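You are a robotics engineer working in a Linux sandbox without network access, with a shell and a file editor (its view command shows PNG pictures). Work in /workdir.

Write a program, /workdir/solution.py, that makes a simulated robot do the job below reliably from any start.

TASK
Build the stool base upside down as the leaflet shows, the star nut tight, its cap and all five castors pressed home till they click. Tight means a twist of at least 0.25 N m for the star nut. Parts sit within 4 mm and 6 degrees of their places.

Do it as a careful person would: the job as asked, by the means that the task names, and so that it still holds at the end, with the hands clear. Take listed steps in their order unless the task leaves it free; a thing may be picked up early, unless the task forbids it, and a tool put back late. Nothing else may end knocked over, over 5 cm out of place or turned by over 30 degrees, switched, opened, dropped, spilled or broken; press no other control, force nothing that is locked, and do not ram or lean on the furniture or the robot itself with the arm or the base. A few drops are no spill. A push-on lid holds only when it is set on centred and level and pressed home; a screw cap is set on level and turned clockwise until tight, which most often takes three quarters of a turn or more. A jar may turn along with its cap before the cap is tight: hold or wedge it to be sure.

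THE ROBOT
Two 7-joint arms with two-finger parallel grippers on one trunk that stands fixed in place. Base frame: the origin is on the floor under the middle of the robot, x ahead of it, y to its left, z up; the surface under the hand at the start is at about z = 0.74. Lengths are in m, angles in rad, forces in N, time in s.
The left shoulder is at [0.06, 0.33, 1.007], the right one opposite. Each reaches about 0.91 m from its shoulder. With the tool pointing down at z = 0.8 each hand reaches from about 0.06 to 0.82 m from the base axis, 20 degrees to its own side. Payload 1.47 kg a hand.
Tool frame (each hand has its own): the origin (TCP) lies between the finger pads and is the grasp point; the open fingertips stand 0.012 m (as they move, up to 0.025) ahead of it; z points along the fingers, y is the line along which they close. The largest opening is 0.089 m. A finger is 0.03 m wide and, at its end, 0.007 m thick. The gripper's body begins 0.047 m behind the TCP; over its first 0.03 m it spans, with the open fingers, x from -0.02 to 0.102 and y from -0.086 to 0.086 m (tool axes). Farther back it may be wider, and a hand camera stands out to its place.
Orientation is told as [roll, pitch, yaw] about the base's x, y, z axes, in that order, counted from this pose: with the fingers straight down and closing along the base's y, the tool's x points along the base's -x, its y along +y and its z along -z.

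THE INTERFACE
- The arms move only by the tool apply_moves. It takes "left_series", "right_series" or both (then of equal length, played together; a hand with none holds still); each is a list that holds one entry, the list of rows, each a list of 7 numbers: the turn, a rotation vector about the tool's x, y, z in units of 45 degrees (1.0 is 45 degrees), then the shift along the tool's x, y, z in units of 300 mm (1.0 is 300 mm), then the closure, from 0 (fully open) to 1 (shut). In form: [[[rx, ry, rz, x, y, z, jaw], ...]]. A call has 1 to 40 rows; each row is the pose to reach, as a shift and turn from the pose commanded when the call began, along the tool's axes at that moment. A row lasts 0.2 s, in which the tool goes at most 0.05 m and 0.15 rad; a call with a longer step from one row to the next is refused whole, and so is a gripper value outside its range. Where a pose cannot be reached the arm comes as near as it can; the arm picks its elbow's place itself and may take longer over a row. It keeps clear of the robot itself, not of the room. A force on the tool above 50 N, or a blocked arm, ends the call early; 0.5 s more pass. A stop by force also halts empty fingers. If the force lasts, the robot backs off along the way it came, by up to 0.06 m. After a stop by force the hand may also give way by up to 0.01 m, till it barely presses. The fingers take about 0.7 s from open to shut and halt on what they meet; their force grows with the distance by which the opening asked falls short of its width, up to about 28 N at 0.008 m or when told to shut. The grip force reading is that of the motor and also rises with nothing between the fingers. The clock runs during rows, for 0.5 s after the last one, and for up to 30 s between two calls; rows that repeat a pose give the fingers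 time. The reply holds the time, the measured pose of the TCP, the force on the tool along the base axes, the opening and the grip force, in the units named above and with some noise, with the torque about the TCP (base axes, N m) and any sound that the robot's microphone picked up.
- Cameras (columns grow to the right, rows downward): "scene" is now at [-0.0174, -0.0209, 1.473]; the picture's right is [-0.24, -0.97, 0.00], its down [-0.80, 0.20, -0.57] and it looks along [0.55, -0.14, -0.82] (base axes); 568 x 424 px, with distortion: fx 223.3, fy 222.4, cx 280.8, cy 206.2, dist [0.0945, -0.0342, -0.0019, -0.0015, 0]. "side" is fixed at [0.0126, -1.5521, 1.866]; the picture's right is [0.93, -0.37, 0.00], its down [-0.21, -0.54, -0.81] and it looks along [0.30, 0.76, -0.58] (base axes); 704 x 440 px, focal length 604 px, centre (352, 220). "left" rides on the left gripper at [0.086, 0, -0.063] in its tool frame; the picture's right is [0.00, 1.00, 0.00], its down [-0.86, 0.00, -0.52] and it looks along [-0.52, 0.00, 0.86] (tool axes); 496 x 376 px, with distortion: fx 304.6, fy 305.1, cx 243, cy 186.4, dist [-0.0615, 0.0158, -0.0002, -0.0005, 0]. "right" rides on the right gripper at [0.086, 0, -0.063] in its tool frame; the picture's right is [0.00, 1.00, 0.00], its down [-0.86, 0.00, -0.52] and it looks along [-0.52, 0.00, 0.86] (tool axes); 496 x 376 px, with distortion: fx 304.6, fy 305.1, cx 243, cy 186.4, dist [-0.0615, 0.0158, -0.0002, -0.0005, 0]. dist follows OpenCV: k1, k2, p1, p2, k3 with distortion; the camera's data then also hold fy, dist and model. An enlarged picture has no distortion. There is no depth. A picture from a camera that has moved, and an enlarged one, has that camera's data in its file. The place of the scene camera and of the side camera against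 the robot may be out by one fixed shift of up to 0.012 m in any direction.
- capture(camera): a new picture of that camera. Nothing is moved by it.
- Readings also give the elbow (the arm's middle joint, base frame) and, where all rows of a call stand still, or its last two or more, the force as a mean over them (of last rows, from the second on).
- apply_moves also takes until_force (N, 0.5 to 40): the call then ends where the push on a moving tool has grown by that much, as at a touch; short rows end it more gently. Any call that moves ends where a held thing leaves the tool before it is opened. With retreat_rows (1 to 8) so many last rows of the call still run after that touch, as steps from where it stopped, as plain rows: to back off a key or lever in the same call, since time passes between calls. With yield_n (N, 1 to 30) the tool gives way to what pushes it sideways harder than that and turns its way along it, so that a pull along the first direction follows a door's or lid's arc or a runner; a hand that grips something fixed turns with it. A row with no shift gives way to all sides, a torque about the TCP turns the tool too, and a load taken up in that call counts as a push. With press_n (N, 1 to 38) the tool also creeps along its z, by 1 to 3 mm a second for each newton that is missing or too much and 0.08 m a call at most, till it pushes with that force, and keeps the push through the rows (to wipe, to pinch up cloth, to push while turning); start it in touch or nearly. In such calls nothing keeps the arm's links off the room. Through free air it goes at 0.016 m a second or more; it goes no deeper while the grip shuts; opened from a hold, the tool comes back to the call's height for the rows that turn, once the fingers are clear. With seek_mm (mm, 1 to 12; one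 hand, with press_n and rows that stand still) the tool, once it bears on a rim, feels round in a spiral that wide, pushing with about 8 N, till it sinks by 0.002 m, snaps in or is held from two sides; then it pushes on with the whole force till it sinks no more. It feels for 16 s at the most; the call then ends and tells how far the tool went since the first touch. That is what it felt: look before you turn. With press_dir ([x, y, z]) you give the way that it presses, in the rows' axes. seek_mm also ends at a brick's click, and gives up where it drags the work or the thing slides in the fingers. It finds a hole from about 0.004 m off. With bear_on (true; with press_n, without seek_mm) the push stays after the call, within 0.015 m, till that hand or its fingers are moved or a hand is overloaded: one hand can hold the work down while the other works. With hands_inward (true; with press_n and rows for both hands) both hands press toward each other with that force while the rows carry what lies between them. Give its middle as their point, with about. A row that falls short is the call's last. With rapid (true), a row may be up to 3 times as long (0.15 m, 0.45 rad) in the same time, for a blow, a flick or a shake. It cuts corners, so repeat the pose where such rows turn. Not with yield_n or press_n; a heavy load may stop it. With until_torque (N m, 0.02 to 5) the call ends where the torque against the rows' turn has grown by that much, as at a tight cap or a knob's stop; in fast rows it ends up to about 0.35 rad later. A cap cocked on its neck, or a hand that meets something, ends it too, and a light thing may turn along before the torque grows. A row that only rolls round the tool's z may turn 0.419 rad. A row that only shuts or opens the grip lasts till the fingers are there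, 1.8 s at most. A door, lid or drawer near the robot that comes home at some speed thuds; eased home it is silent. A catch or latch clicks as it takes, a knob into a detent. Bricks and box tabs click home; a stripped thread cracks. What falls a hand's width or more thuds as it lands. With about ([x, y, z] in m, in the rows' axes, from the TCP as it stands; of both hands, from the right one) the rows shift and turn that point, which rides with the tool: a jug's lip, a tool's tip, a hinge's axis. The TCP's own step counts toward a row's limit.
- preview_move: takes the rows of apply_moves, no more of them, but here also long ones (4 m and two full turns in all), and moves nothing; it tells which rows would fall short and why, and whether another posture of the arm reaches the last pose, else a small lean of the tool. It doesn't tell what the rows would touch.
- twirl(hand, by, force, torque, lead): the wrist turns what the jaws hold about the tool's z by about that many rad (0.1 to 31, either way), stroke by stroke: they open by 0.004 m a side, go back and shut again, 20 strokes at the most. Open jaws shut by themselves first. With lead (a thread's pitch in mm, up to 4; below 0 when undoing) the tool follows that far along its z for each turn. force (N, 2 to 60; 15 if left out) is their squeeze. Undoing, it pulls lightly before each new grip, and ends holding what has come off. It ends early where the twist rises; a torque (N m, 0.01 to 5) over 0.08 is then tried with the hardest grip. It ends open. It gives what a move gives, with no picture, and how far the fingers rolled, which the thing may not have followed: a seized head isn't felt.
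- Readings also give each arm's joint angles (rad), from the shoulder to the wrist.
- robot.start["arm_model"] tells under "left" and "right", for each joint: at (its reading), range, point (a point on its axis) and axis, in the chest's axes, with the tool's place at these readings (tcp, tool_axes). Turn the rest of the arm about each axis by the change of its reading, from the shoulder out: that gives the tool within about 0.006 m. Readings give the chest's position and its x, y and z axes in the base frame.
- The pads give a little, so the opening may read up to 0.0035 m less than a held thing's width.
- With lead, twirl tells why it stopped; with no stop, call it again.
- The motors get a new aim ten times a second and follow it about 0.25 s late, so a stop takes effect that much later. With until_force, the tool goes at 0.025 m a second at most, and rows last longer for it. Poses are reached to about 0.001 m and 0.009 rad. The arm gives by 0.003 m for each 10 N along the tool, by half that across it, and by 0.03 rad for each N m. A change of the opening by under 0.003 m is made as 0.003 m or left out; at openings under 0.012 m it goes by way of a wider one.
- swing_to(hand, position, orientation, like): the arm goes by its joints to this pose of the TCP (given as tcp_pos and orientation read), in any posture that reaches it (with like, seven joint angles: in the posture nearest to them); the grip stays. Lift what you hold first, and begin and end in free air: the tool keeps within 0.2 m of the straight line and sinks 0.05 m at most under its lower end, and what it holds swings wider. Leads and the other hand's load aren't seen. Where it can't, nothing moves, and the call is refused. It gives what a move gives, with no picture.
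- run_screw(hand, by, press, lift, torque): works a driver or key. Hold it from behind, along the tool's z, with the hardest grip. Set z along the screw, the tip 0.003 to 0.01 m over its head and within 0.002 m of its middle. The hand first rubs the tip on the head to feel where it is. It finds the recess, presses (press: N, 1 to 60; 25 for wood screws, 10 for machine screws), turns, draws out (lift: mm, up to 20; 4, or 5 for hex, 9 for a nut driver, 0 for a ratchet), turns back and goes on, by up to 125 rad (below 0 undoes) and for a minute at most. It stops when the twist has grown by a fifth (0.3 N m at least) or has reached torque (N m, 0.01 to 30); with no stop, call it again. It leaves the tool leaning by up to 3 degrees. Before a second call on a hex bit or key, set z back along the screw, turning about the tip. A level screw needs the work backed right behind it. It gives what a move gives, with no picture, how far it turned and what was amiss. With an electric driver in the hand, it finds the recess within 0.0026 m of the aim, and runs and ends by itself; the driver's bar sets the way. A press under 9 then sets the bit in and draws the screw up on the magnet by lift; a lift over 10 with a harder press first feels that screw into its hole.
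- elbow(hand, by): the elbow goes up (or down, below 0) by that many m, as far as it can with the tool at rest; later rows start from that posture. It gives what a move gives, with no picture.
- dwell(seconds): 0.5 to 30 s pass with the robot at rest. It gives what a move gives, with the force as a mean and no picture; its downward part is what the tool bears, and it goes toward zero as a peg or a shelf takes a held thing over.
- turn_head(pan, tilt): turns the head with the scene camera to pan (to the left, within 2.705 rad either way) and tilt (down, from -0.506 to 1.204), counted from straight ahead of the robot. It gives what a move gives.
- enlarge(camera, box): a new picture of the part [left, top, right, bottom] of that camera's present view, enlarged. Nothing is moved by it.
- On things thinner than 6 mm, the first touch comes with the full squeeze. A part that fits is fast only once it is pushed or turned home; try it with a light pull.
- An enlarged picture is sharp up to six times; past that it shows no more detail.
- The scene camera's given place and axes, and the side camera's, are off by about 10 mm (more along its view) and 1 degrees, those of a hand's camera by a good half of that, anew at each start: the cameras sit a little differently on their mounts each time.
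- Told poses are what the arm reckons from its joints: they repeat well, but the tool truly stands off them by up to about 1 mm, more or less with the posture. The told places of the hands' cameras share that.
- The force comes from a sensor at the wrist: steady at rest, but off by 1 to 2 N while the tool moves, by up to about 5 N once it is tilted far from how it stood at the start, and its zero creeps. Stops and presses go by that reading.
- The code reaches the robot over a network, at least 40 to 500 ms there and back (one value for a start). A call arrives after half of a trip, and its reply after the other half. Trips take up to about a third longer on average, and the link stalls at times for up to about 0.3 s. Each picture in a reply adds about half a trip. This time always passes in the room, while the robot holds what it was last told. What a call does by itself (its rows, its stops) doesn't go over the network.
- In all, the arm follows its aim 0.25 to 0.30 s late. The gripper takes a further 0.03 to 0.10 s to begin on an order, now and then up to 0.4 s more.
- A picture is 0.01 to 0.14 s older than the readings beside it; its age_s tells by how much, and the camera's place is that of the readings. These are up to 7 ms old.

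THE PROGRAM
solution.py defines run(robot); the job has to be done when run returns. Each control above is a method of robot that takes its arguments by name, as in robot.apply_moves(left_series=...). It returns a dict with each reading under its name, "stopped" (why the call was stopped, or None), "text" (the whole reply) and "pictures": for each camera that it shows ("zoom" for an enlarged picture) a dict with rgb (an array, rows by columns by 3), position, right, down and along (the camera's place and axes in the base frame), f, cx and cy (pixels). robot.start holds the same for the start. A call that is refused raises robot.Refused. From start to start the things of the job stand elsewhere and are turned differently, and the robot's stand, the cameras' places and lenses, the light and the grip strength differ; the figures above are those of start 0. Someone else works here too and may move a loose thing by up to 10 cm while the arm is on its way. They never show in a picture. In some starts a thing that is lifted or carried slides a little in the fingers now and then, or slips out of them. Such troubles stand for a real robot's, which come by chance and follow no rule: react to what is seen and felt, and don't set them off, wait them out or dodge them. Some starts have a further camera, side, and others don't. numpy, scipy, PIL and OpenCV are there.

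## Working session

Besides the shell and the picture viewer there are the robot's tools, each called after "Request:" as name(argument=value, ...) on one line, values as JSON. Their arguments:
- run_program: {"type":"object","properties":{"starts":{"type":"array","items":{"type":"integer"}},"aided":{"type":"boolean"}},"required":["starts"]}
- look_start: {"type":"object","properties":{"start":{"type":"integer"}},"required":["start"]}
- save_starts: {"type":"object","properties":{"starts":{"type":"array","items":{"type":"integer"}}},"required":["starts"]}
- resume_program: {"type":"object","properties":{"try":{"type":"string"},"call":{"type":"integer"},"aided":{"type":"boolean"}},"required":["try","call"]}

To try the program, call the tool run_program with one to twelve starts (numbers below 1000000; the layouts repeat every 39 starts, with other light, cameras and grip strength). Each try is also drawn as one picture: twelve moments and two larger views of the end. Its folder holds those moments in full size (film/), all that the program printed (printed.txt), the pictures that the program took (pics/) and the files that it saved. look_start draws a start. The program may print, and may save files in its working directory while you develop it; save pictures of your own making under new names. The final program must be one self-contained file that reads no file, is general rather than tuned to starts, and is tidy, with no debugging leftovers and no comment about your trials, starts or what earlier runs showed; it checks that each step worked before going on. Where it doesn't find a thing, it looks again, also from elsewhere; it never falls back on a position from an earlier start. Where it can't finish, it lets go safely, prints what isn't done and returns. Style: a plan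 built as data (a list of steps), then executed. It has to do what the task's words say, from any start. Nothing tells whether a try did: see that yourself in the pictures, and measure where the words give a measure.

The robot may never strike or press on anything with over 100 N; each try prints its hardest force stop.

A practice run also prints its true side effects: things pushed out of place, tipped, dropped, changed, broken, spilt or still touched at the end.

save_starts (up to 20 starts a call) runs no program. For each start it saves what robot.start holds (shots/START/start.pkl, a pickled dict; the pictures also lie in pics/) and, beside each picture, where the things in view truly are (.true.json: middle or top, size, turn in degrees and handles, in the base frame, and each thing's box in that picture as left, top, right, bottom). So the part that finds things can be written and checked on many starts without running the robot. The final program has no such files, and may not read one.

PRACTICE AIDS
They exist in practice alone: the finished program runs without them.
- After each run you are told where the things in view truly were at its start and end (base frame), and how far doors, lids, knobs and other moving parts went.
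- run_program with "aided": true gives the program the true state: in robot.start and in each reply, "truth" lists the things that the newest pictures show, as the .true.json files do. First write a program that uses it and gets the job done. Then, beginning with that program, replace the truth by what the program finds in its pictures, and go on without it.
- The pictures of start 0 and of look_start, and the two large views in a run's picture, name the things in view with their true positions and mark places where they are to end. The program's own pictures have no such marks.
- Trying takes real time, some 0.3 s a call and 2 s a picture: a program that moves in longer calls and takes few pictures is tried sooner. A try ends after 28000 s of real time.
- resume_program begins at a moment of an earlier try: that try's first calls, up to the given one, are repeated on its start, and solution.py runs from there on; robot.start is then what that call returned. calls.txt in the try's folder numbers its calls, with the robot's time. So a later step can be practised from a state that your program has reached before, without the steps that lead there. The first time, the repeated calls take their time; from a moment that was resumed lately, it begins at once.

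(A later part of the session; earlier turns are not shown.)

```bash
cd /workdir/dev; cat src/40_arms.py src/45_hands.py src/50_plan.py
```

```text
# ----------------------------------------------------------------------------------------------- arms

FINGERS_DOWN = turn(Y, np.pi)
EASY_POSTURE = np.array([0.5, 0.3, -0.15, 1.5, 0.0, 1.2, 0.0])
POSTURE_WEIGHT = np.array([0.0, 0.0, 1.0, 0.0, 0.25, 0.0, 0.0])


class Chain:
    """The joints of one arm; works on many postures at once."""

    def __init__(self, start, hand):
        model = start["arm_model"][hand]
        chest = frame(start["chest position"], *np.array(start["chest axes"]))
        self.zero = np.array(model["at"])
        self.low, self.high = np.array(model["range"]).T
        self.points = carry(chest, model["point"])
        self.axes = unit(np.array(model["axis"]) @ chest[:3, :3].T)
        self.tool = chest @ frame(model["tcp"], *np.array(model["tool_axes"]))
        self.tool[:3, :3] = Rotation.from_matrix(self.tool[:3, :3]).as_matrix()

    def forward(self, joints):
        """Tool poses, and a point and the direction of each joint's axis."""
        poses = np.tile(np.eye(4), (len(joints), 1, 1))
        points, axes = [], []
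        for point, axis, angles in zip(self.points, self.axes, (joints - self.zero).T):
            points.append(poses[:, :3, :3] @ point + poses[:, :3, 3])
            axes.append(poses[:, :3, :3] @ axis)
            link = np.tile(np.eye(4), (len(joints), 1, 1))
            link[:, :3, :3] = Rotation.from_rotvec(angles[:, None] * axis).as_matrix()
            link[:, :3, 3] = point - link[:, :3, :3] @ point
            poses = poses @ link
        return poses @ self.tool, np.stack(points, 1), np.stack(axes, 1)

    def descend(self, goals, joints, rounds, margin):
        """Damped least squares from the given postures; tells which of them arrive."""
        for k in range(rounds + 1):
            poses, points, axes = self.forward(joints)
            error = np.hstack([goals[:, :3, 3] - poses[:, :3, 3],
                               0.25 * rotvec(goals[:, :3, :3] @ poses[:, :3, :3].transpose(0, 2, 1))])
            if k == rounds:
                return joints, length(error) < 1.5 * MM
            jacobian = np.concatenate([np.cross(axes, poses[:, None, :3, 3] - points), 0.25 * axes], 2)
            ease = 0.3 * POSTURE_WEIGHT * (EASY_POSTURE - joints) * (k < rounds - 5)
            error -= np.einsum("nji,nj->ni", jacobian, ease)
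            square = jacobian.transpose(0, 2, 1) @ jacobian + 4e-4 * np.eye(6)
            step = ease + (jacobian @ np.linalg.solve(square, error[..., None]))[..., 0]
            step *= np.minimum(1, 0.6 / (np.abs(step).max(1, keepdims=True) + 1e-9))
            joints = np.clip(joints + step, self.low + margin, self.high - margin)

    def solve(self, goals):
        """The easiest posture for each goal, and its strain (infinite where it is out of reach)."""
        goals = np.asarray(goals)
        seeds = np.tile(EASY_POSTURE, (3 * len(goals), 1))
        seeds[:, 6] = np.tile([-2.1, 0.0, 2.1], len(goals))
        joints, arrived = self.descend(np.repeat(goals, 3, 0), seeds, 24, 0.12)
        strain = np.where(arrived, self.strain(joints), np.inf).reshape(-1, 3)
        best = np.arange(len(goals)), strain.argmin(1)
        return joints.reshape(-1, 3, 7)[best], strain[best]

    def strain(self, joints):
        """Grows near the ends of the joints' ranges, with a stretched elbow and with a twisted arm."""
        room = np.minimum(joints - self.low, self.high - joints)
        cramped = (np.clip(1 - room / 0.5, 0, 1) ** 2).sum(1)
        stretched = np.clip(1 - (joints[:, 3] - 0.4) / 0.6, 0, 2) ** 2
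        return cramped + 2 * stretched + 0.3 * (POSTURE_WEIGHT * (joints - EASY_POSTURE) ** 2).sum(1)


WIDEST = 0.0889
CRUISE = 0.105      # a hand and its load cross the bench at least this high over it


@lru_cache(maxsize=None)
def hand_points(gap_mm):
    """Points on the fingers at this opening, and on the rest of the hand, in the tool's frame."""
    solids = finger_solids(gap_mm * MM)
    fingers = Shape(solids[:2] + solids[3:5]).skin(3.5 * MM)
    return fingers, np.vstack([Shape([solids[2], solids[5]]).skin(8 * MM), Shape(HAND_SOLIDS).skin(14 * MM)])


@lru_cache(maxsize=None)
def skin_of(shape):
    return shape.skin(5 * MM)


def tool_at(position, yaw, lean=0.0):
    """A tool pose with the camera on the side of yaw; lean tips the fingers from straight down toward that side."""
    return shift(*position) @ turn(Z, yaw + np.pi) @ FINGERS_DOWN @ turn(Y, lean)


def camera_on(point, distance, yaw, lean):
    """The tool pose that aims its camera at a point."""
    tool = tool_at([0, 0, 0], yaw, lean)
    camera = tool @ CAMERA_MOUNT
    return shift(*np.asarray(point) - distance * camera[:3, 2] - camera[:3, 3]) @ tool


class Terrain:
    """Heights over the bench, as they are and spread sideways, for telling what a hand would meet."""
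    SPREADS = (0, 2, 4, 6, 10, 24, 64)

    def __init__(self, bench, *but):
        heights = relief(bench.bodies(*but), bench.level)
        for leaflet in bench.all("leaflet"):
            heights[GRID[..., 0] > carry(leaflet.pose, LEAFLET.corners)[:, 0].max()] = 2.0
        self.maps = {spread: grown(heights, spread * MM / CELL) if spread < 20 else
                     cv2.dilate(heights, np.ones((spread + 1,) * 2, np.uint8)) for spread in self.SPREADS}

    def headroom(self, poses, points, spreads):
        """For each spread and pose, how high the lowest of the points is over the terrain."""
        poses = np.asarray(poses, np.float32)
        moved = points.astype(np.float32) @ poses[:, :3, :3].transpose(0, 2, 1) + poses[:, None, :3, 3]
        index = cells(moved)
        return np.array([(moved[..., 2] - self.maps[spread][index]).min(1) for spread in spreads])

    def crowding(self, poses, gaps):
        """A cost for the hand in each pose, with its fingers at all these openings; infinite where it collides."""
        fingers, rest = (np.vstack(points) for points in zip(*(hand_points(round(gap / MM)) for gap in gaps)))
        tight = self.headroom(poses, fingers, (2, 4, 6, 10)) < 1.0 * MM
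        near = self.headroom(poses, rest, (4, 10, 24))
        cost = np.array([2.0, 0.6, 0.25]) @ tight[1:] + 0.8 * (near[1] < 8 * MM) + 0.2 * (near[2] < 12 * MM)
        return np.where(tight[0] | (near[0] < 4 * MM), np.inf, cost)

    def arm_clear(self, chain, joints):
        """Whether forearm and wrist stay off the terrain in each posture."""
        _, points, _ = chain.forward(joints)
        shares = np.linspace(0, 1, 5)[:, None]
        links = np.concatenate([points[:, None, a] * (1 - shares) + points[:, None, b] * shares
                                for a, b in ((3, 5), (5, 6))], 1)
        return (links[..., 2] - 0.06 > self.maps[64][cells(links)]).all(1)


class Arm:
    """One arm with its gripper and camera."""

    def __init__(self, robot, name, readings):
        self.robot, self.name, self.readings = robot, name, readings
        self.side = 1 if name == "left" else -1
        self.chain, self.lens = Chain(robot.start, name), Lens()
        self.pose = self.told_pose()
        self.jaw = 0.0
        self.load, self.hold = None, None       # the thing in the fingers, and its pose in the tool's frame
        self.rest = tool_at([0.28, 0.56 * self.side, 1.06], 0.3 * self.side, 20 * DEG)

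    def read(self, key):
        return np.array(self.readings[f"{self.name}_{key}"])

    @property
    def gap(self):
        return float(self.read("finger_gap"))

    def told_pose(self):
        pose = shift(*self.read("tcp_pos"))
        pose[:3, :3] = Rotation.from_euler("xyz", self.read("orientation")).as_matrix()
        return pose @ FINGERS_DOWN

    def call(self, control, goal=None, **arguments):
        """Runs a control of the robot.  The pose asked for is kept as the tool's pose if the tool got there."""
        try:
            reply = getattr(self.robot, control)(**arguments)
        except self.robot.Refused as refusal:
            raise Trouble(f"the robot refused {control}: {refusal}") from refusal
        self.readings.update(reply)
        told = self.told_pose()
        miss = np.ones(6) if goal is None or reply["stopped"] else difference(goal, told)
        self.pose = goal if length(miss[:3]) < 1.3 * MM and length(miss[3:]) < 0.015 else told
        if self.load:
            self.load.pose = self.pose @ self.hold
        debug_call(self, control, arguments, reply)
        return reply

    def move(self, goal, stride=0.04, settle=1, **options):
        """A straight move, at so many metres a row."""
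        step = difference(self.pose, goal)
        count = int(np.clip(np.ceil(max(length(step[:3]) / stride, length(step[3:]) / 0.12)), 1, 40 - settle))
        scale = np.concatenate([step[3:] / (45 * DEG), step[:3] / 0.3])
        rows = [[*(scale * min(k / count, 1)).tolist(), self.jaw] for k in range(1, count + settle + 1)]
        return self.call("apply_moves", goal, **{f"{self.name}_series": [rows]}, **options)

    def glide(self, goal, stride=0.04, settle=1):
        """A straight move through free air."""
        reply = self.move(goal, stride, settle)
        if reply["stopped"] or apart(self.pose, goal) > 4 * MM:
            raise Trouble(f"the {self.name} hand did not get where it was sent ({reply['stopped']})")

    def set_gap(self, gap):
        self.jaw = float(np.clip(1 - gap / WIDEST, 0, 1))
        return self.move(self.pose)

    def open_wide(self):
        if self.gap < WIDEST - 4 * MM:
            self.set_gap(WIDEST)

    def press(self, force, rows, **options):
        """Pushes straight down with this force."""
        return self.move(self.pose, settle=rows, press_n=force, press_dir=(-self.pose[2, :3]).tolist(), **options)

    def look(self, point=None, radius=0.0):
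        """A picture, enlarged about a point so that it still shows a radius round it."""
        start = self.robot.start["pictures"][self.name]
        size = np.array(start["rgb"].shape[1::-1], float)
        corner, extent = np.zeros(2), size
        if point is not None:
            local = carry(inv(self.pose @ CAMERA_MOUNT @ self.lens.error), point)
            depth = max(local[2], 0.03)
            extent = size * np.clip(2 * start["f"] * radius / depth / size[1], 0.25, 1)
            corner = np.clip([start["cx"], start["cy"]] + start["f"] * local[:2] / depth - extent / 2, 0, size - extent)
        try:
            reply = self.robot.enlarge(camera=self.name, box=np.concatenate([corner, corner + extent]).round().tolist())
        except self.robot.Refused as refusal:
            raise Trouble(f"the robot refused a picture: {refusal}") from refusal
        view = View(reply["pictures"]["zoom"], self.lens, self.gap)
        debug_look(self, view, reply)
        self.pose = view.tool
        if self.load:
            self.load.pose = self.pose @ self.hold
        return view

    def bulk(self):
        """Points on the hand and its load, in the tool's frame."""
        points = list(hand_points(round(self.gap / MM / 4) * 4))
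        return np.vstack(points + ([carry(self.hold, skin_of(self.load.kind.shape))] if self.load else []))

    def reach(self, goals, terrain, rise=0.0):
        """The posture and the strain for each goal, which the hand is to leave again straight upward."""
        goals = np.asarray(goals)
        joints, strain = self.chain.solve(goals)
        strain[~terrain.arm_clear(self.chain, joints)] = np.inf
        if rise:
            above, arrived = self.chain.descend(shift(z=rise) @ goals, joints, 10, 0.08)
            strain = np.where(arrived, np.maximum(strain, self.chain.strain(above)), np.inf)
        return joints, strain

    def swing(self, goal, joints):
        angles = Rotation.from_matrix((goal @ FINGERS_DOWN)[:3, :3]).as_euler("xyz")
        reply = self.call("swing_to", None, hand=self.name, position=goal[:3, 3].tolist(),
                          orientation=angles.tolist(), like=joints.tolist())
        if reply["stopped"] or apart(self.pose, goal) > 6 * MM:
            raise Trouble(f"the {self.name} arm did not swing through ({reply['stopped']})")

    def travel(self, goal, bench, terrain):
        """Up, across by the joints and down to a goal, on a way that keeps off the terrain."""
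        points = self.bulk()
        now = self.read("joint angles")[None]
        end, strain = self.chain.solve([goal])
        if np.isinf(strain[0]):
            raise Trouble(f"the {self.name} hand cannot reach its goal")
        detours = [[]] + [[tool_at([0.42, y * self.side, 1.08], yaw)] for y in (0.3, 0.1) for yaw in (0.0, 1.6, -1.6)]
        for detour, extra in itertools.product(detours, (0.0, 0.04, 0.09)):
            first, last = (lifted(pose, max(0.0, bench.level + CRUISE + extra - carry(pose, points)[:, 2].min()))
                           for pose in (self.pose, goal))
            ends, arrived = self.chain.descend(np.array([first, last]), np.vstack([now, end]), 10, 0.0)
            stops = [ends[0], *(self.chain.solve([pose])[0][0] for pose in detour), ends[1]]
            way = np.vstack([np.linspace(a, b, 30) for a, b in zip(stops[:-1], stops[1:])])
            room = terrain.headroom(self.chain.forward(way)[0], points, (24,))[0]
            least = min(0.012, room[0] - 0.002, room[-1] - 0.002)
            if arrived.all() and room.min() > least and terrain.arm_clear(self.chain, way[2:-2]).all():
                if apart(first, self.pose) > 2 * MM:
                    self.glide(first, 0.03, 0)
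                for pose, joints in zip(detour + [last], stops[1:]):
                    self.swing(pose, joints)
                if apart(goal, self.pose) > 3 * MM:
                    self.glide(goal, 0.03)
                return
        raise Trouble(f"no free way for the {self.name} hand")


# ------------------------------------------------------------------------------------------- planning

SLOTS = [turn(Z, 72 * DEG * k) @ shift(0.120) for k in range(5)]
STACK = {"plate": 38 * MM, "washer": 51 * MM, "nut": 53 * MM, "cap": 67 * MM}
SOCKET = np.array([75, 0, 30]) * MM
STEM_ROOT = np.array([17, 0, -31]) * MM
# The point with which each part enters the assembly, and how far it then sinks.
MOUTH = {"leg": np.array([-80, 0, 7]) * MM, "castor": np.array([17, 0, -53]) * MM, **dict.fromkeys(STACK, np.zeros(3))}
ENTRY = {"leg": 31 * MM, "castor": 22 * MM, **{name: 76 * MM - height for name, height in STACK.items()}}


WASHER_DROP = 6 * MM        # the fingertips reach under the washer, so it is let go this high over its seat


def spun_like(place, pose, pivot):
    """A place, turned about the upright line through a pivot so that it heads like a pose."""
    return turned_at(place, turn(Z, rotvec(pose @ inv(place))[2]), carry(place, pivot))


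def places_for(name, bench):
    """The poses, in the hub's frame, that the next part of a kind may take."""
    fitted = bench.fitted(name)
    if name == "leg":
        return [slot for slot in SLOTS if all(apart(slot, leg.place) > 0.05 for leg in fitted)]
    if name == "castor":
        sockets = [carry(leg.place, SOCKET) for leg in bench.all("leg")]
        return [shift(*socket) @ turn(Z, yaw) @ shift(*-STEM_ROOT) for socket in sockets
                for yaw in np.arange(0, 360, 20) * DEG
                if all(length(carry(castor.place, STEM_ROOT) - socket) > 0.05 for castor in fitted)]
    return [shift(z=STACK[name]) @ turn(Z, yaw) for yaw in np.arange(0, 360, 20) * DEG]


def pinches(thing):
    """Ways to pinch a thing, in its frame and in mm: middle, closing line, width, points of contact, cost."""
    def patch(u, us, v, vs):
        return np.array([a * u + b * v for a in us for b in vs])

    name, up = thing.name, thing.pose[2, :3]
    if name == "leg":
        along = np.arange(-14, 15, 4)
        return [([x, 0, 27 - 0.1 * (x + 15)], Y, 29 - 0.063 * x, patch(X, along, Z, range(-8, 6, 2)), abs(x + 20) / 50)
                for x in (-40, -28, -15, 0, 15, 30)]
    if name == "castor":
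        found = [([0, 0, 0], Y, 47, patch(X, range(-12, 13, 4), Z, range(-12, 13, 4)), 0.2)] * int(abs(up[1]) < 0.7)
        for angle in np.arange(0, 180, 15) * DEG:
            line = turn(Y, angle)[:3, 0]
            for offset in (0, 8 * np.sign(up[1])):
                found.append(([0, offset, 0], line, 51, patch(Y, np.arange(-21, 22, 3) - offset, X, [0]),
                              0.02 * abs(offset)))
        return found
    width, low, high = {"hub": (10, 50, 75), "plate": (40, 3, 13), "washer": (30, 0, 2), "nut": (42, 6, 14),
                        "cap": (18, 0, 11)}[name]
    contact = patch(Z, np.linspace(low - high, high - low, 9) / 2, X, [0])
    if name == "nut":
        return [(turn(Z, a)[:3, 0] * 1.1 + [0, 0, 10], turn(Z, a)[:3, 0], width,
                 patch(Z, range(-4, 5), turn(Z, a)[:3, 1], [-9, 9]), 0.0) for a in np.arange(0, 360, 72) * DEG]
    level = heading(np.cross(up, Z)) if abs(up[2]) < 0.99 else 0.0
    return [([0, 0, (low + high) / 2], turn(Z, level + a)[:3, 0], width, contact, 0.0)
            for a in np.arange(0, 180, 20) * DEG]


@dataclass
class Grasp:
    tool: np.ndarray        # the tool's pose in the thing's frame
    width: float
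    opening: float
    cost: float

    @property
    def gaps(self):
        return self.width + 5 * MM, self.opening


def grasps(thing, terrain):
    """The grasps of a thing that are clear of it and of all else, as the hand comes straight down."""
    found, up = [], thing.pose[2, :3]
    own = Terrain(Bench(0.0))
    own.maps[0] = relief([thing.body], 0.0)
    for middle, line, width, contact, cost in pinches(thing):
        roll = abs(line @ up)
        if roll > 0.25:
            continue
        down = unit(line * (line @ up) - up)
        if thing.kind.period < 360 and abs(up[2]) > 0.7:
            down = -np.sign(up[2]) * Z
        group = []
        for sign, lean in itertools.product((1, -1), (0, 15, -15, 30, -30, 45, -45, 55, -55)):
            axes = frame(np.multiply(middle, MM), np.cross(sign * line, down), sign * line, down) @ turn(Y, lean * DEG)
            local = contact @ axes[:3, :3]
            options = []
            for depth, side in itertools.product((0, 2, 3.5, 5, 8, 12, 17), (0, 6, -6, 12, -12) if lean else (0,)):
                held = ((local[:, 2] < depth - 0.5) & (np.abs(local[:, 0] + side) < 14.5)).mean()
                if held > 0.35 and depth < local[:, 2].max() + 7:
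                    tool = axes @ shift(-side * MM, 0, depth * MM - finger_reach(width * MM))
                    options.append((cost + 2 * (1 - held) + 0.02 * abs(side) + 0.4 / (depth + 1) + 3 * roll, tool))
            group += options
        if not group:
            continue
        costs, tools = np.array([cost for cost, _ in group]), np.array([tool for _, tool in group])
        best, openings = np.full(len(group), np.inf), np.zeros(len(group))
        for spare, extra in ((14, 0.0), (7, 0.5)):
            gaps = (width + 5) * MM, (width + spare) * MM
            fingers = np.vstack([points for gap in gaps for points in hand_points(round(gap / MM))])
            crowding = extra + terrain.crowding(thing.pose @ tools, gaps)
            crowding[own.headroom(thing.pose @ tools, fingers, (0,))[0] < 0.5 * MM] = np.inf
            openings[crowding < best] = gaps[1]
            best = np.minimum(best, crowding)
        taken = set()
        for k in np.argsort(costs + best):
            key = tuple(tools[k][:3, :3].round(2).ravel())
            if np.isfinite(best[k]) and key not in taken:
                taken.add(key)
                found.append(Grasp(tools[k], width * MM, openings[k], costs[k] + best[k]))
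    return found


def lean_of(tools):
    """The angle between the fingers and straight down."""
    return np.arccos(np.clip(-tools[..., 2, 2], -1, 1))


def fitting_cost(name, grasp):
    """How ill a grasp suits the fitting of a part; infinite where it will not do."""
    lean = lean_of(grasp.tool)
    if name == "leg":
        return np.inf if lean > 35 * DEG or grasp.tool[0, 0] > 0 else 2 * lean
    if name == "castor":
        return np.inf if lean > 62 * DEG else 1.2 * lean + 3 * abs(grasp.tool[2, 1])
    return np.inf if lean > {"nut": 1, "cap": 17}.get(name, 32) * DEG else 3 * lean


@dataclass
class Transfer:
    arm: Arm
    thing: Thing
    grasp: Grasp
    goal: int       # index into the goals that were offered
    cost: float


def plan_transfer(arms, thing, goals, terrain, fitting, goal_costs=0.0):
    """The best hand, grasp and goal for taking a thing to one of some poses, or None."""
    options = grasps(thing, terrain)
    goals = shift(z=WASHER_DROP * (thing.name == "washer")) @ np.asarray(goals)
    if fitting:
        options = [Grasp(g.tool, g.width, g.opening, g.cost + fitting_cost(thing.name, g)) for g in options]
    options = [grasp for grasp in options if np.isfinite(grasp.cost)]
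    best = None
    for arm in arms if options else []:
        picks = thing.pose @ np.array([grasp.tool for grasp in options])
        costs = arm.reach(picks, terrain, CRUISE)[1] + [grasp.cost for grasp in options] + 0.6 * lean_of(picks)
        pairs = []
        for k in np.argsort(costs)[:40]:
            places = goals @ options[k].tool
            usable = np.flatnonzero(lean_of(places) < 62 * DEG)
            if np.isinf(costs[k]) or not len(usable):
                continue
            gaps = options[k].width, options[k].width + 8 * MM
            total = costs[k] + (0.6 * lean_of(places) + goal_costs)[usable] + terrain.crowding(places[usable], gaps)
            pairs += [(cost, k, goal) for cost, goal in zip(total, usable) if np.isfinite(cost)]
        pairs.sort()
        for start in range(0, min(len(pairs), 600), 150):
            batch = pairs[start:start + 150]
            if best and batch[0][0] >= best.cost:
                break
            strains = arm.reach([goals[goal] @ options[k].tool for _, k, goal in batch], terrain, CRUISE)[1]
            for (cost, k, goal), strain in zip(batch, strains):
                if cost + strain < (best.cost if best else np.inf):
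                    best = Transfer(arm, thing, options[k], goal, cost + strain)
    return best


def star_points():
    """Points along the finished base, in the hub's frame, and the room that each needs round it."""
    radii = np.array([60, 75, 90, 105, 120, 135, 150, 165, 180, 195])
    rooms = np.array([24, 36, 38, 38, 38, 30, 22, 20, 20, 22])
    points = np.vstack([[0, 0, 0], *fivefold([np.outer(radii, X)])])
    return points * MM, np.concatenate([[68], np.tile(rooms, 5)]) * MM


def in_the_way(bench, pose, hub_only=False):
    """The loose parts that lie where a base with its hub in this pose is to be built."""
    points, rooms = star_points()
    count = 1 if hub_only else None
    return [thing for thing in bench.things if thing.free and
            (room_in(~footprint([thing.body]))[cells(carry(pose, points[:count]))] < rooms[:count] - 5 * MM).any()]


def choose_site(bench, arms):
    """Where to build: on the bench, within reach, off the fixtures, with the least to clear away."""
    points, rooms = star_points()
    hub = bench.hub.pose
    x, y, yaw = np.mgrid[0.34:0.70:0.01, -0.24:0.24:0.01, 0:72 * DEG:4 * DEG].reshape(3, -1)
    x, y, yaw = np.append(x, hub[0, 3]), np.append(y, hub[1, 3]), np.append(yaw, heading(hub[:3, 0]))
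    spots = (x + 1j * y)[:, None] + np.exp(1j * yaw)[:, None] * (points[:, 0] + 1j * points[:, 1])
    index = cells(np.stack([spots.real, spots.imag], -1))
    cost = np.where(np.arange(len(x)) < len(x) - 1, 1.2, 0.0)
    cost += 100 * np.clip(0.03 - room_in(bench.top)[index].min(1), 0, 1) + 50 * (room_in(bench.top)[index].min(1) < 0.012)
    for arm in arms:
        stretch = np.abs(spots - complex(*arm.chain.points[0, :2]))
        cost += 25 * np.clip(stretch[:, 0] - 0.57, 0, 1) + 10 * np.clip(0.3 - stretch.min(1), 0, 1)
    for thing in bench.things:
        if thing is bench.hub:
            continue
        spare = (room_in(~footprint([thing.body]))[index] - rooms).min(1)
        if thing.kind.loose:
            under_hub = room_in(~footprint([thing.body]))[index[0][:, 0], index[1][:, 0]] < rooms[0]
            cost += np.where(under_hub | (thing.name != "leg"), 1.0, 0.3) * (spare < 0)
        else:
            wanted = 0.05 if thing.name == "leaflet" else 0.01
            cost += 50 * (spare < -4 * MM) + 1.0 * np.clip(1 - spare / wanted, 0, 2)
    best = cost.argmin()
    debug("site", x[best], y[best], yaw[best] / DEG, cost[best], "stay", cost[-1])
    return hub if best == len(x) - 1 else shift(x[best], y[best], bench.level) @ turn(Z, yaw[best])


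def finished_base(site):
    """The bodies of the hub, its legs and the plate as they will stand."""
    return [(HUB, site), (PLATE, lifted(site, STACK["plate"]))] + [(LEG, site @ slot) for slot in SLOTS]


def spare_places(bench, arms, thing, site):
    """Poses on the bench, roomy and within easy reach, in which a thing may be set aside; and their costs."""
    kind = thing.kind
    taken = footprint(bench.bodies(thing)) | footprint(finished_base(site), 0.012)
    taken |= length(GRID - site[:2, 3]) < 0.15
    room = np.minimum(room_in(~taken), room_in(bench.top) + 0.02)
    shoulders = np.array([arm.chain.points[0, :2] for arm in arms])
    stretch = np.min([np.abs(length(GRID - shoulder) - 0.45) for shoulder in shoulders], 0)
    merit = np.minimum(room, kind.shape.radius + 0.05) - 0.5 * np.clip(stretch - 0.08, 0, 1)
    merit -= 0.03 * length(GRID - thing.middle[:2])
    merit[~bench.inside(0.04)] = -np.inf
    poses, costs = [], []
    for _ in range(14):
        best = np.unravel_index(merit.argmax(), merit.shape)
        spot = GRID[best]
        merit[length(GRID - spot) < 0.07] = -np.inf
        outward = unit(spot - shoulders[length(shoulders - spot).argmin()])
        for rest, yaw in itertools.product(kind.rests, np.arange(0, 360, 30) * DEG):
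            pose = kind.resting(rest, *spot, bench.level, yaw)
            points = carry(pose, skin_of(kind.shape))
            spare = room[cells(points)].min()
            if spare > 0.008 and bench.inside(0.015)[cells(points)].all():
                upset = 0.0 if kind.name == "castor" else 4 * (1 - pose[2, 2])
                poses.append(pose)
                costs.append(2.5 * max(1 - spare / 0.05, 0) + 12 * max(stretch[best] - 0.08, 0) + upset
                             + 0.8 * pose[:2, 2] @ outward + length(spot - thing.middle[:2]))
    return poses, np.array(costs)
```

```bash
cd /workdir/dev; cat src/60_seeing.py src/70_handling.py src/80_steps.py src/90_run.py
```

```text
# --------------------------------------------------------------------------------------------- seeing

SURVEY = {"left": [(0.42, 0.12), (0.70, 0.12), (0.70, 0.40), (0.42, 0.40)],
          "right": [(0.42, -0.48), (0.70, -0.48), (0.70, -0.18), (0.42, -0.18)]}
SURVEY_VARIANTS = [(0, 0, 0), (0.03, -0.04, 8 * DEG), (-0.05, 0.04, -8 * DEG)]
STRAIGHT_DOWN = 31 * DEG        # the lean at which a hand's camera looks straight down
IN_FINGERS = np.array([4 * MM, 1 * MM, 1.5 * MM, 1 * DEG, 4 * DEG, 3 * DEG])
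SHIFTED = np.array([5 * MM, 5 * MM, 0.3 * MM, 0.05 * DEG, 0.05 * DEG, 3 * DEG])


class Lookout:
    """The two arms, and what their cameras have shown of the bench."""

    def __init__(self, robot):
        readings = dict(robot.start)
        self.arms = [Arm(robot, name, readings) for name in HANDS]
        self.bench = Bench(0.74)
        self.calibrated = False
        self.surveys = 0

    def terrain(self, *but):
        return Terrain(self.bench, *but, *[arm.load for arm in self.arms])

    def other(self, arm):
        return self.arms[arm is self.arms[0]]

    def park(self, arm):
        if apart(arm.pose, arm.rest) > 0.02:
            arm.travel(arm.rest, self.bench, self.terrain())

    def travel(self, arm, goal):
        self.park(self.other(arm))
        arm.travel(goal, self.bench, self.terrain())

    def viewpoints(self, arm, point, distance, *but):
        """Tool poses from which the camera sees a point freely, the directions of sight, and their costs."""
        terrain = self.terrain(*but)
        poses = np.array([camera_on(point, distance, yaw * DEG, lean * DEG)
                          for yaw in range(0, 360, 30) for lean in (45, 31, 15, 0, -15)])
        sights = (poses @ CAMERA_MOUNT)[:, :3, 2]
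        joints, costs = arm.reach(poses, terrain, 0.03)
        costs += self.terrain().crowding(shift(z=-0.015) @ poses, [WIDEST]) + 0.8 * length(sights[:, :2])
        rays = point - sights[:, None] * np.linspace(0.015, distance, 30)[:, None]
        costs += 2.0 * (rays[..., 2] < terrain.maps[6][cells(rays)]).any(1)
        return poses, sights, costs + 0.12 * length(joints - arm.read("joint angles"))

    def photograph_bench(self):
        """Pictures of the whole bench, each time from other places."""
        views = []
        ahead, aside, lean = SURVEY_VARIANTS[self.surveys % len(SURVEY_VARIANTS)]
        self.surveys += 1
        for arm in self.arms:
            self.park(self.other(arm))
            arm.open_wide()
            for x, y in SURVEY[arm.name]:
                self.travel(arm, camera_on([x + ahead, y + aside, self.bench.level], 0.42, 0.0, STRAIGHT_DOWN + lean))
                views.append(arm.look())
            if arm.lens.bench_hue is None:
                arm.lens.bench_hue = learn_bench_hue(views[-4:], self.bench.level)
        return views

    def calibrate_camera(self, arm, survey):
        """Sees the hub from all sides, and works out from that how the camera sits on the hand."""
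        hub = self.bench.hub
        poses, _, costs = self.viewpoints(arm, hub.middle, 0.21, hub)
        offsets = (poses @ CAMERA_MOUNT)[:, :3, :3].reshape(len(poses), -1)
        views = [view for view in survey if view.lens is arm.lens and view.shows(view.project(hub.middle), 40)]
        novelty = np.full(len(poses), 2.5)
        for _ in range(5):
            best = np.argmin(np.where(costs < 3.5, costs, np.inf) * 0.3 - novelty)
            novelty = np.minimum(novelty, length(offsets - offsets[best]) + length(poses[:, :3, 2] - poses[best, :3, 2]))
            self.travel(arm, poses[best])
            views.append(arm.look(hub.middle, 0.095))
        guesses = [lifted(hub.pose, z * MM) @ turn(Z, yaw * DEG) for z in (-14, -7, 0, 7, 14) for yaw in (-3, 0, 3)]
        fits = [(view, *locate(alone(HUB), guesses, [view], 0.04, LEVEL, keep=2)) for view in views]
        for view, pose, agreement in fits:
            debug_fit("cal", [view], [(HUB, pose)])
        good = [(view, pose) for view, pose, agreement in fits if agreement > 0.45]
        if len(good) < 4:
            raise Trouble("the hub was not seen well enough to calibrate on")
        error, pose, misses = calibrate(*zip(*good), self.bench.level)
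        debug("calibration", arm.name, (difference(np.eye(4), error) * 1000).round(1), pose[:3, 3], misses.round(1), np.round([f[2] for f in fits], 2))
        if np.sort(misses)[-2] > 2.0:
            raise Trouble("the views of the hub disagree")
        arm.lens.error, hub.pose = error, pose
        return pose[2, 3]

    def get_bearings(self):
        """Surveys the bench and calibrates both cameras."""
        bench = self.bench
        views = self.photograph_bench()
        bench.things = []
        bench.find_top(views, 25)
        for name in ("leaflet", "hub"):
            bench.find(KINDS[name], views, calibrated=False)
        if not bench.all("hub"):
            raise Trouble("the hub was not found")
        bench.level = np.mean([self.calibrate_camera(arm, views) for arm in self.arms[::-1]])
        bench.hub.pose[2, 3], bench.hub.place, bench.hub.sure = bench.level, np.eye(4), True
        bench.find_top(views, 8)
        self.take_stock(views)
        self.calibrated = True

    def take_stock(self, views):
        """Finds all that is not fitted yet, and looks closer at what does not seem to lie flat."""
        bench = self.bench
        bench.things = bench.assembly()
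        for kind in KINDS.values():
            bench.find(kind, views)

    def resurvey(self):
        """Finds the assembly and all else anew."""
        bench = self.bench
        views = self.photograph_bench()
        members = [(thing.kind.shape, thing.place) for thing in bench.assembly()]
        near = facing(views, bench.hub.middle)
        guesses = [bench.hub.pose @ turn(Z, yaw * DEG) for yaw in range(-36, 37, 2)]
        pose, agreement = max(fit(members, bench.hub.pose, near, RESTING), locate(members, guesses, near, 0.11, RESTING),
                              key=lambda item: item[1])
        debug("resurvey", (difference(bench.hub.pose, pose) * 1000).round(1), agreement)
        if agreement < 0.3:
            raise Trouble("the base was not found again")
        bench.move_assembly(pose)
        self.take_stock(views)

    def two_views(self, thing, arm):
        """Close pictures of a thing from two sides."""
        arm.open_wide()
        radius = thing.kind.shape.radius
        poses, sights, costs = self.viewpoints(arm, thing.middle, 0.17 + 0.5 * radius, thing)
        if np.isinf(costs.min()):
            poses, sights, costs = self.viewpoints(arm, thing.middle, 0.30, thing)
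        views = []
        while len(views) < 2 and np.isfinite(costs.min()):
            best = costs.argmin()
            self.travel(arm, poses[best])
            views.append(arm.look(thing.middle, radius + 0.02))
            costs = costs + 6 * np.clip(0.65 - length(sights - sights[best]), 0, 1)
        if not views:
            raise Trouble(f"no camera gets near the {thing.name}")
        return views

    def nearest_arm(self, thing):
        return min(self.arms, key=lambda arm: length(arm.chain.points[0] - thing.middle) + bool(arm.load))

    def examine(self, thing, arm=None):
        """Looks closely at a loose thing, and finds how it lies."""
        kind, bench = thing.kind, self.bench
        views = self.two_views(thing, arm or self.nearest_arm(thing))
        members, others = alone(kind.shape), bench.bodies(thing)
        x, y = thing.middle[:2]
        yaws = heading(thing.pose[:3, 0]) + LEG_YAWS if kind.name == "leg" else None
        pose, agreement = locate(members, bench.guesses(kind, x, y, thing, yaws=yaws), views, 0.015, RESTING, others)
        debug("examine", kind.name, carry(pose, kind.middle), round(tilt_of(pose) / DEG), agreement)
        leaning = [fit(members, start, views, LOOSE, others) for start in (pose, thing.pose)]
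        if agreement < 0.62:
            guesses = [kind.resting(way, x, y, level) for way in kind.any_way(pose) for level in bench.supports(x, y, thing)]
            leaning += [locate(members, guesses, order, 0.022, LOOSE, others, 8) for order in (views, views[::-1])]
        free, better = best_of(leaning, members, views, others)
        debug("   leaning", carry(free, kind.middle), round(tilt_of(free) / DEG), better)
        if better > agreement + 0.05:
            pose, agreement = free, better
        debug_fit("exam", views, [(kind.shape, pose)], others)
        if agreement < 0.45:
            raise Trouble(f"the {kind.name} is not where it was seen")
        thing.pose, thing.sure = pose, True

    def see_core(self, view):
        """Corrects the pose of the base by its hub and what lies on the stud."""
        bench = self.bench
        core = [thing for thing in bench.assembly() if thing.name not in ("leg", "castor")]
        members, others = [(thing.kind.shape, thing.place) for thing in core], bench.bodies(*core)
        pose, agreement = fit(members, bench.hub.pose, [view], SHIFTED, others)
        debug("core", (difference(bench.hub.pose, pose) * 1000).round(2), agreement)
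        debug_fit("base", [view], [(s, pose @ p) for s, p in members], others)
        if agreement < 0.4:
            raise Trouble("the base is not where it was seen")
        bench.move_assembly(pose)

    def see_leg(self, leg, views, freedom=SHIFTED):
        """Corrects the place of a fitted leg, which has some play in its slot."""
        bench = self.bench
        pose, agreement = fit(alone(LEG), leg.pose, views, freedom, bench.bodies(leg))
        debug("leg", (difference(leg.pose, pose) * 1000).round(2), agreement)
        debug_fit("leg", views, [(LEG, pose)], bench.bodies(leg))
        if agreement < 0.35:
            raise Trouble("a leg is not where it was fitted")
        leg.pose, leg.place = pose, inv(bench.hub.pose) @ pose

    def see_load(self, arm, view):
        """Corrects the pose of the load in the fingers."""
        thing, others = arm.load, self.bench.bodies(arm.load)
        members, axes = alone(thing.kind.shape), view.tool[:3, :3]
        pose, agreement = fit(members, thing.pose, [view], IN_FINGERS, others, axes=axes)
        if agreement < 0.65:
            slid = [turned_at(shift(*axes @ [x * MM, 0, z * MM]) @ thing.pose, turn(axes[:, 1], angle * DEG), view.tool[:3, 3])
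                    for x in (-5, 0, 5) for z in (0, 5, 10) for angle in (-12, 0, 12)]
            pose, agreement = max([(pose, agreement + 0.05)] + [fit(members, start, [view], IN_FINGERS, others, axes=axes)
                                                                for start in slid], key=lambda item: item[1])
        debug("load", (difference(view.tool, pose @ inv(arm.hold)) * 1000).round(2), agreement)
        debug_fit("load", [view], [(thing.kind.shape, pose)], others)
        if agreement < 0.4:
            raise Trouble(f"the {thing.name} is not in the fingers as it was taken")
        thing.pose, arm.hold = pose, inv(view.tool) @ pose


# ------------------------------------------------------------------------------------------- handling

FEELING_HEIGHT = 0.06       # under this height over the bench, a hand goes down by feel


class Handler(Lookout):
    """Picks things up and puts them down."""

    def __init__(self, robot):
        super().__init__(robot)
        self.site = None

    def look_at_load(self, arm):
        view = arm.look(arm.load.middle, arm.load.kind.shape.radius + 0.012)
        self.see_load(arm, view)
        return view

    def pick(self, plan):
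        arm, thing, grasp = plan.arm, plan.thing, plan.grasp
        debug("pick", thing.name, arm.name, "cost", plan.cost, "lean", lean_of(thing.pose @ grasp.tool) / DEG, lean_of(grasp.tool) / DEG, "open", grasp.opening, carry(inv(grasp.tool), np.zeros(3)))
        arm.open_wide()
        self.travel(arm, lifted(thing.pose @ grasp.tool, FEELING_HEIGHT))
        view = arm.look(thing.middle, thing.kind.shape.radius + 0.012)
        pose, agreement = fit(alone(thing.kind.shape), thing.pose, [view], SHIFTED, self.bench.bodies(thing), axes=np.eye(3))
        debug("hover", (difference(thing.pose, pose) * 1000).round(2), agreement)
        debug_fit("hover", [view], [(thing.kind.shape, pose)], self.bench.bodies(thing))
        if agreement < 0.4:
            raise Trouble(f"the {thing.name} is no longer where it was")
        thing.pose = pose
        goal = pose @ grasp.tool
        arm.jaw = 1 - grasp.opening / WIDEST
        arm.glide(lifted(goal, FEELING_HEIGHT - 0.01), settle=3)
        if arm.move(goal, 0.005, until_force=6)["stopped"]:
            raise Trouble(f"the fingers met something on their way down to the {thing.name}")
        arm.set_gap(0.0)
        if abs(arm.gap + 1 * MM - grasp.width) > 4 * MM:
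            raise Trouble(f"the fingers did not close on the {thing.name}")
        arm.load, arm.hold = thing, inv(arm.pose) @ thing.pose
        arm.glide(lifted(arm.pose, 0.035), 0.008)
        self.look_at_load(arm)

    def release(self, arm):
        """Opens the fingers a little and draws them up and away."""
        arm.load = None
        arm.set_gap(arm.gap + 9 * MM)
        arm.glide(lifted(arm.pose, 0.05), 0.015, 0)

    def set_down(self, arm, goal):
        thing = arm.load
        self.travel(arm, lifted(goal @ inv(arm.hold), FEELING_HEIGHT))
        self.look_at_load(arm)
        arm.move(lifted(goal @ inv(arm.hold), 0.008), 0.005, 0, until_force=4)
        if thing.pose[2, 3] - goal[2, 3] > 0.012:
            raise Trouble(f"the {thing.name} met something on its way down")
        arm.move(lifted(goal @ inv(arm.hold), -0.003), 0.0015, until_force=3)
        self.release(arm)
        thing.pose, thing.sure = goal, False

    def set_aside(self, thing):
        """Moves a thing to a roomy place, the right way up if it can; tells whether there was a way."""
        if not thing.sure:
            self.examine(thing)
        goals, costs = spare_places(self.bench, self.arms, thing, self.site)
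        plan = plan_transfer(self.arms, thing, goals, self.terrain(thing), False, costs)
        if plan:
            debug("aside", thing.name, thing.middle, "->", carry(goals[plan.goal], thing.kind.middle), tilt_of(goals[plan.goal]) / DEG)
            self.pick(plan)
            self.set_down(plan.arm, goals[plan.goal])
        return plan is not None

    def shift_away(self, thing):
        """Sets a thing aside, or else a neighbour that hinders the fingers."""
        neighbours = sorted((other for other in self.bench.things if other.free and other is not thing and
                             (footprint([other.body]) & footprint([thing.body], 0.08)).any()),
                            key=lambda other: length(other.middle - thing.middle))
        if not any(self.set_aside(one) for one in [thing, *neighbours]):
            raise Trouble(f"there is no way to take hold of the {thing.name}")

    def put_back(self, arm):
        """Gets rid of the load, at a roomy place."""
        goals, costs = spare_places(self.bench, self.arms, arm.load, self.site)
        tools, terrain = np.array(goals) @ inv(arm.hold), self.terrain()
        costs = costs + terrain.crowding(tools, (arm.gap, arm.gap + 9 * MM)) + lean_of(tools)
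        costs[lean_of(tools) > 62 * DEG] = np.inf
        best = np.argsort(costs)[:60]
        costs = costs[best] + arm.reach(tools[best], terrain, CRUISE)[1]
        if np.isinf(costs.min()):
            raise Trouble(f"there is no room to put down the {arm.load.name}")
        self.set_down(arm, goals[best[costs.argmin()]])


# ---------------------------------------------------------------------------------------------- steps

class Job(Handler):
    """The steps of the work."""

    def at_site(self):
        return self.site is not None and apart(self.site, self.bench.hub.pose) < 0.008

    def has_room(self):
        bench = self.bench
        return bool(bench.fitted("leg")) or (self.at_site() and all(t.name == "leg" for t in in_the_way(bench, self.site)))

    def make_room(self):
        """One move toward a clear site with the hub in its middle."""
        bench = self.bench
        if self.site is None:
            self.site = choose_site(bench, self.arms)
            return
        hindrances = [thing for thing in in_the_way(bench, self.site) if thing.name != "leg"]
        hindrances += [] if self.at_site() else in_the_way(bench, self.site, hub_only=True)
        if hindrances:
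            self.shift_away(hindrances[0])
            return
        goals = [self.site @ turn(Z, 72 * DEG * k) for k in range(5)]
        plan = plan_transfer(self.arms, bench.hub, goals, self.terrain(bench.hub), False)
        if plan is None:
            raise Trouble("there is no way to move the hub")
        self.pick(plan)
        self.set_down(plan.arm, goals[plan.goal])
        self.examine(bench.hub, plan.arm)
        self.site = bench.hub.pose

    def blockers(self, place, *but):
        """The loose things that lie where a leg in this place would be."""
        ground = footprint([(LEG, self.bench.hub.pose @ place)], 0.006)
        return [thing for thing in self.bench.things if thing.free and thing not in but and (ground & footprint([thing.body])).any()]

    def plan_fitting(self, thing):
        """The best transfer of a part to a place in the assembly, and that place."""
        bench = self.bench
        places = [place for place in places_for(thing.name, bench) if thing.name != "leg" or not self.blockers(place, thing)]
        plan = plan_transfer(self.arms, thing, [bench.hub.pose @ place for place in places], self.terrain(thing), True) if places else None
        debug("plan", thing.name, thing.middle, plan and plan.cost)
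        return (plan, places[plan.goal]) if plan else None

    def fetch(self, name):
        """Picks up a part of a kind so that it can be fitted, clearing the way as needed; returns hand and place."""
        bench = self.bench
        for _ in range(14):
            parts = sorted((thing for thing in bench.all(name) if thing.free), key=lambda thing: apart(thing.pose, bench.hub.pose))
            if not parts:
                raise Trouble(f"no {name} was found")
            choices = []
            for part in parts:
                choices += filter(None, [self.plan_fitting(part)])
                if choices and choices[-1][0].cost < 3:
                    break
            plan, place = min(choices, key=lambda choice: choice[0].cost, default=(None, None))
            part = plan.thing if plan else parts[0]
            if not part.sure:
                self.examine(part, plan and plan.arm)
            elif plan:
                self.pick(plan)
                return plan.arm, place
            else:
                blockers = [self.blockers(place) for place in places_for(name, bench)] if name == "leg" else []
                self.shift_away(min(blockers, key=len)[0] if blockers and all(blockers) else part)
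        raise Trouble(f"no {name} could be brought into a fit grip")

    def line_up(self, arm, place):
        """Brings the load over its place in the assembly, till it is 2 mm from entering."""
        thing, hub = arm.load, self.bench.hub
        mouth, entry = MOUTH[thing.name], ENTRY[thing.name]
        self.travel(arm, lifted(hub.pose @ place @ inv(arm.hold), entry + 0.02))
        for height in (0.008, 0.002, 0.002, 0.002):
            view = arm.look(carry(hub.pose @ place, mouth) + [0, 0, entry], 0.09 if thing.name == "plate" else 0.05)
            self.see_load(arm, view)
            if thing.name != "castor":
                self.see_core(view)
            if thing.name != "leg":
                place = spun_like(place, inv(hub.pose) @ thing.pose, mouth)
            goal = lifted(hub.pose @ place, entry + height)
            miss = carry(thing.pose, mouth) - carry(goal, mouth)
            debug("line up", (miss * 1000).round(2), (difference(goal, thing.pose)[3:] / DEG).round(2))
            if length(miss[:2]) < 0.5 * MM and abs(miss[2]) < 1 * MM and length(difference(goal, thing.pose)[3:]) < 1 * DEG:
                break
            arm.glide(goal @ inv(arm.hold), 0.01, 2)
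        return place

    def shortfall(self, arm, place):
        """How high the load still is over its place."""
        return (arm.load.pose - self.bench.hub.pose @ place)[2, 3]

    def lower(self, arm, place):
        """Lets the load down toward its place till it bears on something."""
        beyond = -WASHER_DROP + 1 * MM if arm.load.name == "washer" else 2 * MM
        arm.move(lifted(arm.pose, -self.shortfall(arm, place) - beyond), 0.002, until_force=4)
        debug("short", self.shortfall(arm, place))
        return self.shortfall(arm, place)

    def fit_part(self, name):
        if name == "castor" and not self.bench.fitted(name):
            for leg in self.bench.all("leg"):
                self.see_leg(leg, self.two_views(leg, self.nearest_arm(leg)))
        arm, place = self.fetch(name)
        thing = arm.load
        place = self.line_up(arm, place)
        allowed = {"washer": WASHER_DROP + 1 * MM, "nut": 1.0, "cap": 1.0, "castor": ENTRY[name] - 3 * MM}.get(name, 2 * MM)
        if self.lower(arm, place) > allowed:
            arm.press(12, 4, seek_mm=3)
            if self.lower(arm, place) > allowed:
                raise Trouble(f"the {name} did not go in")
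        arm.look(carry(thing.pose, MOUTH[name]), 0.05)
        thing.aim = place
        debug_state(self, name + "_in")
        if name == "nut":
            nut_test(self, arm, place)
        if name in ("cap", "castor"):
            r = arm.press(28, 15)
            debug(r["text"].replace("\n", " | ")[-300:], [k for k in r if not k.startswith(("left", "right"))])
            debug("short", self.shortfall(arm, place))
            self.look_at_load(arm)
            debug("short", self.shortfall(arm, place))
        self.release(arm)
        thing.place = place
        self.bench.move_assembly(self.bench.hub.pose)
        view = arm.look(thing.middle, thing.kind.shape.radius + 0.02)
        if name == "leg":
            self.see_leg(thing, [view])
        elif name != "castor":
            self.see_core(view)
        debug_state(self, name + "_done")

    def recover(self):
        """Frees the hands and finds everything anew."""
        for arm in self.arms:
            if arm.load and arm.gap < 5 * MM:
                arm.load = None
            if not arm.load and arm.jaw > 0.98 and arm.gap > 5 * MM:
                arm.set_gap(arm.gap + 9 * MM)
            if arm.pose[2, 3] < self.bench.level + 0.16:
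                arm.move(lifted(arm.pose, 0.06), 0.01)
            if arm.load:
                self.put_back(arm)
        if self.calibrated:
            self.resurvey()


# ----------------------------------------------------------------------------------------------- plan

@dataclass(frozen=True)
class Step:
    title: str
    action: callable        # does the step, or one part of it
    done: callable          # tells whether all of it is done


def fitting(title, name):
    return Step(title, lambda job: job.fit_part(name), lambda job: len(job.bench.fitted(name)) == KINDS[name].count)


PLAN = [
    Step("find the parts", Job.get_bearings, lambda job: job.calibrated),
    Step("set the hub where the base has room", Job.make_room, Job.has_room),
    fitting("drop the five legs into the hub", "leg"),
    fitting("lay the clamp plate on the stud", "plate"),
    fitting("lay the washer on the plate", "washer"),
    fitting("screw on the star nut", "nut"),
    fitting("press on the cap", "cap"),
    fitting("press in the five castors", "castor"),
]
MOST_TROUBLES = 2       # in a row


def execute(job):
    """Works through the plan; returns the steps that are left."""
    troubles, shaken = 0, False
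    while troubles <= MOST_TROUBLES:
        step = next((step for step in PLAN if not step.done(job)), None)
        if step is None:
            break
        try:
            if shaken:
                job.recover()
                shaken = False
                continue
            debug_state(job, step.title.replace(" ", "_")[:16])
            step.action(job)
            troubles = 0
        except Trouble as trouble:
            print(f"{step.title}: {trouble}")
            debug("TROUBLE", step.title, trouble)
            troubles, shaken = troubles + 1, True
    return [step for step in PLAN if not step.done(job)]


def run(robot):
    job = debug_start(robot)
    try:
        left = execute(job)
        print("not done:", [step.title for step in left])
    except Exception:
        import traceback; debug(traceback.format_exc()); print(traceback.format_exc()[-500:])
```

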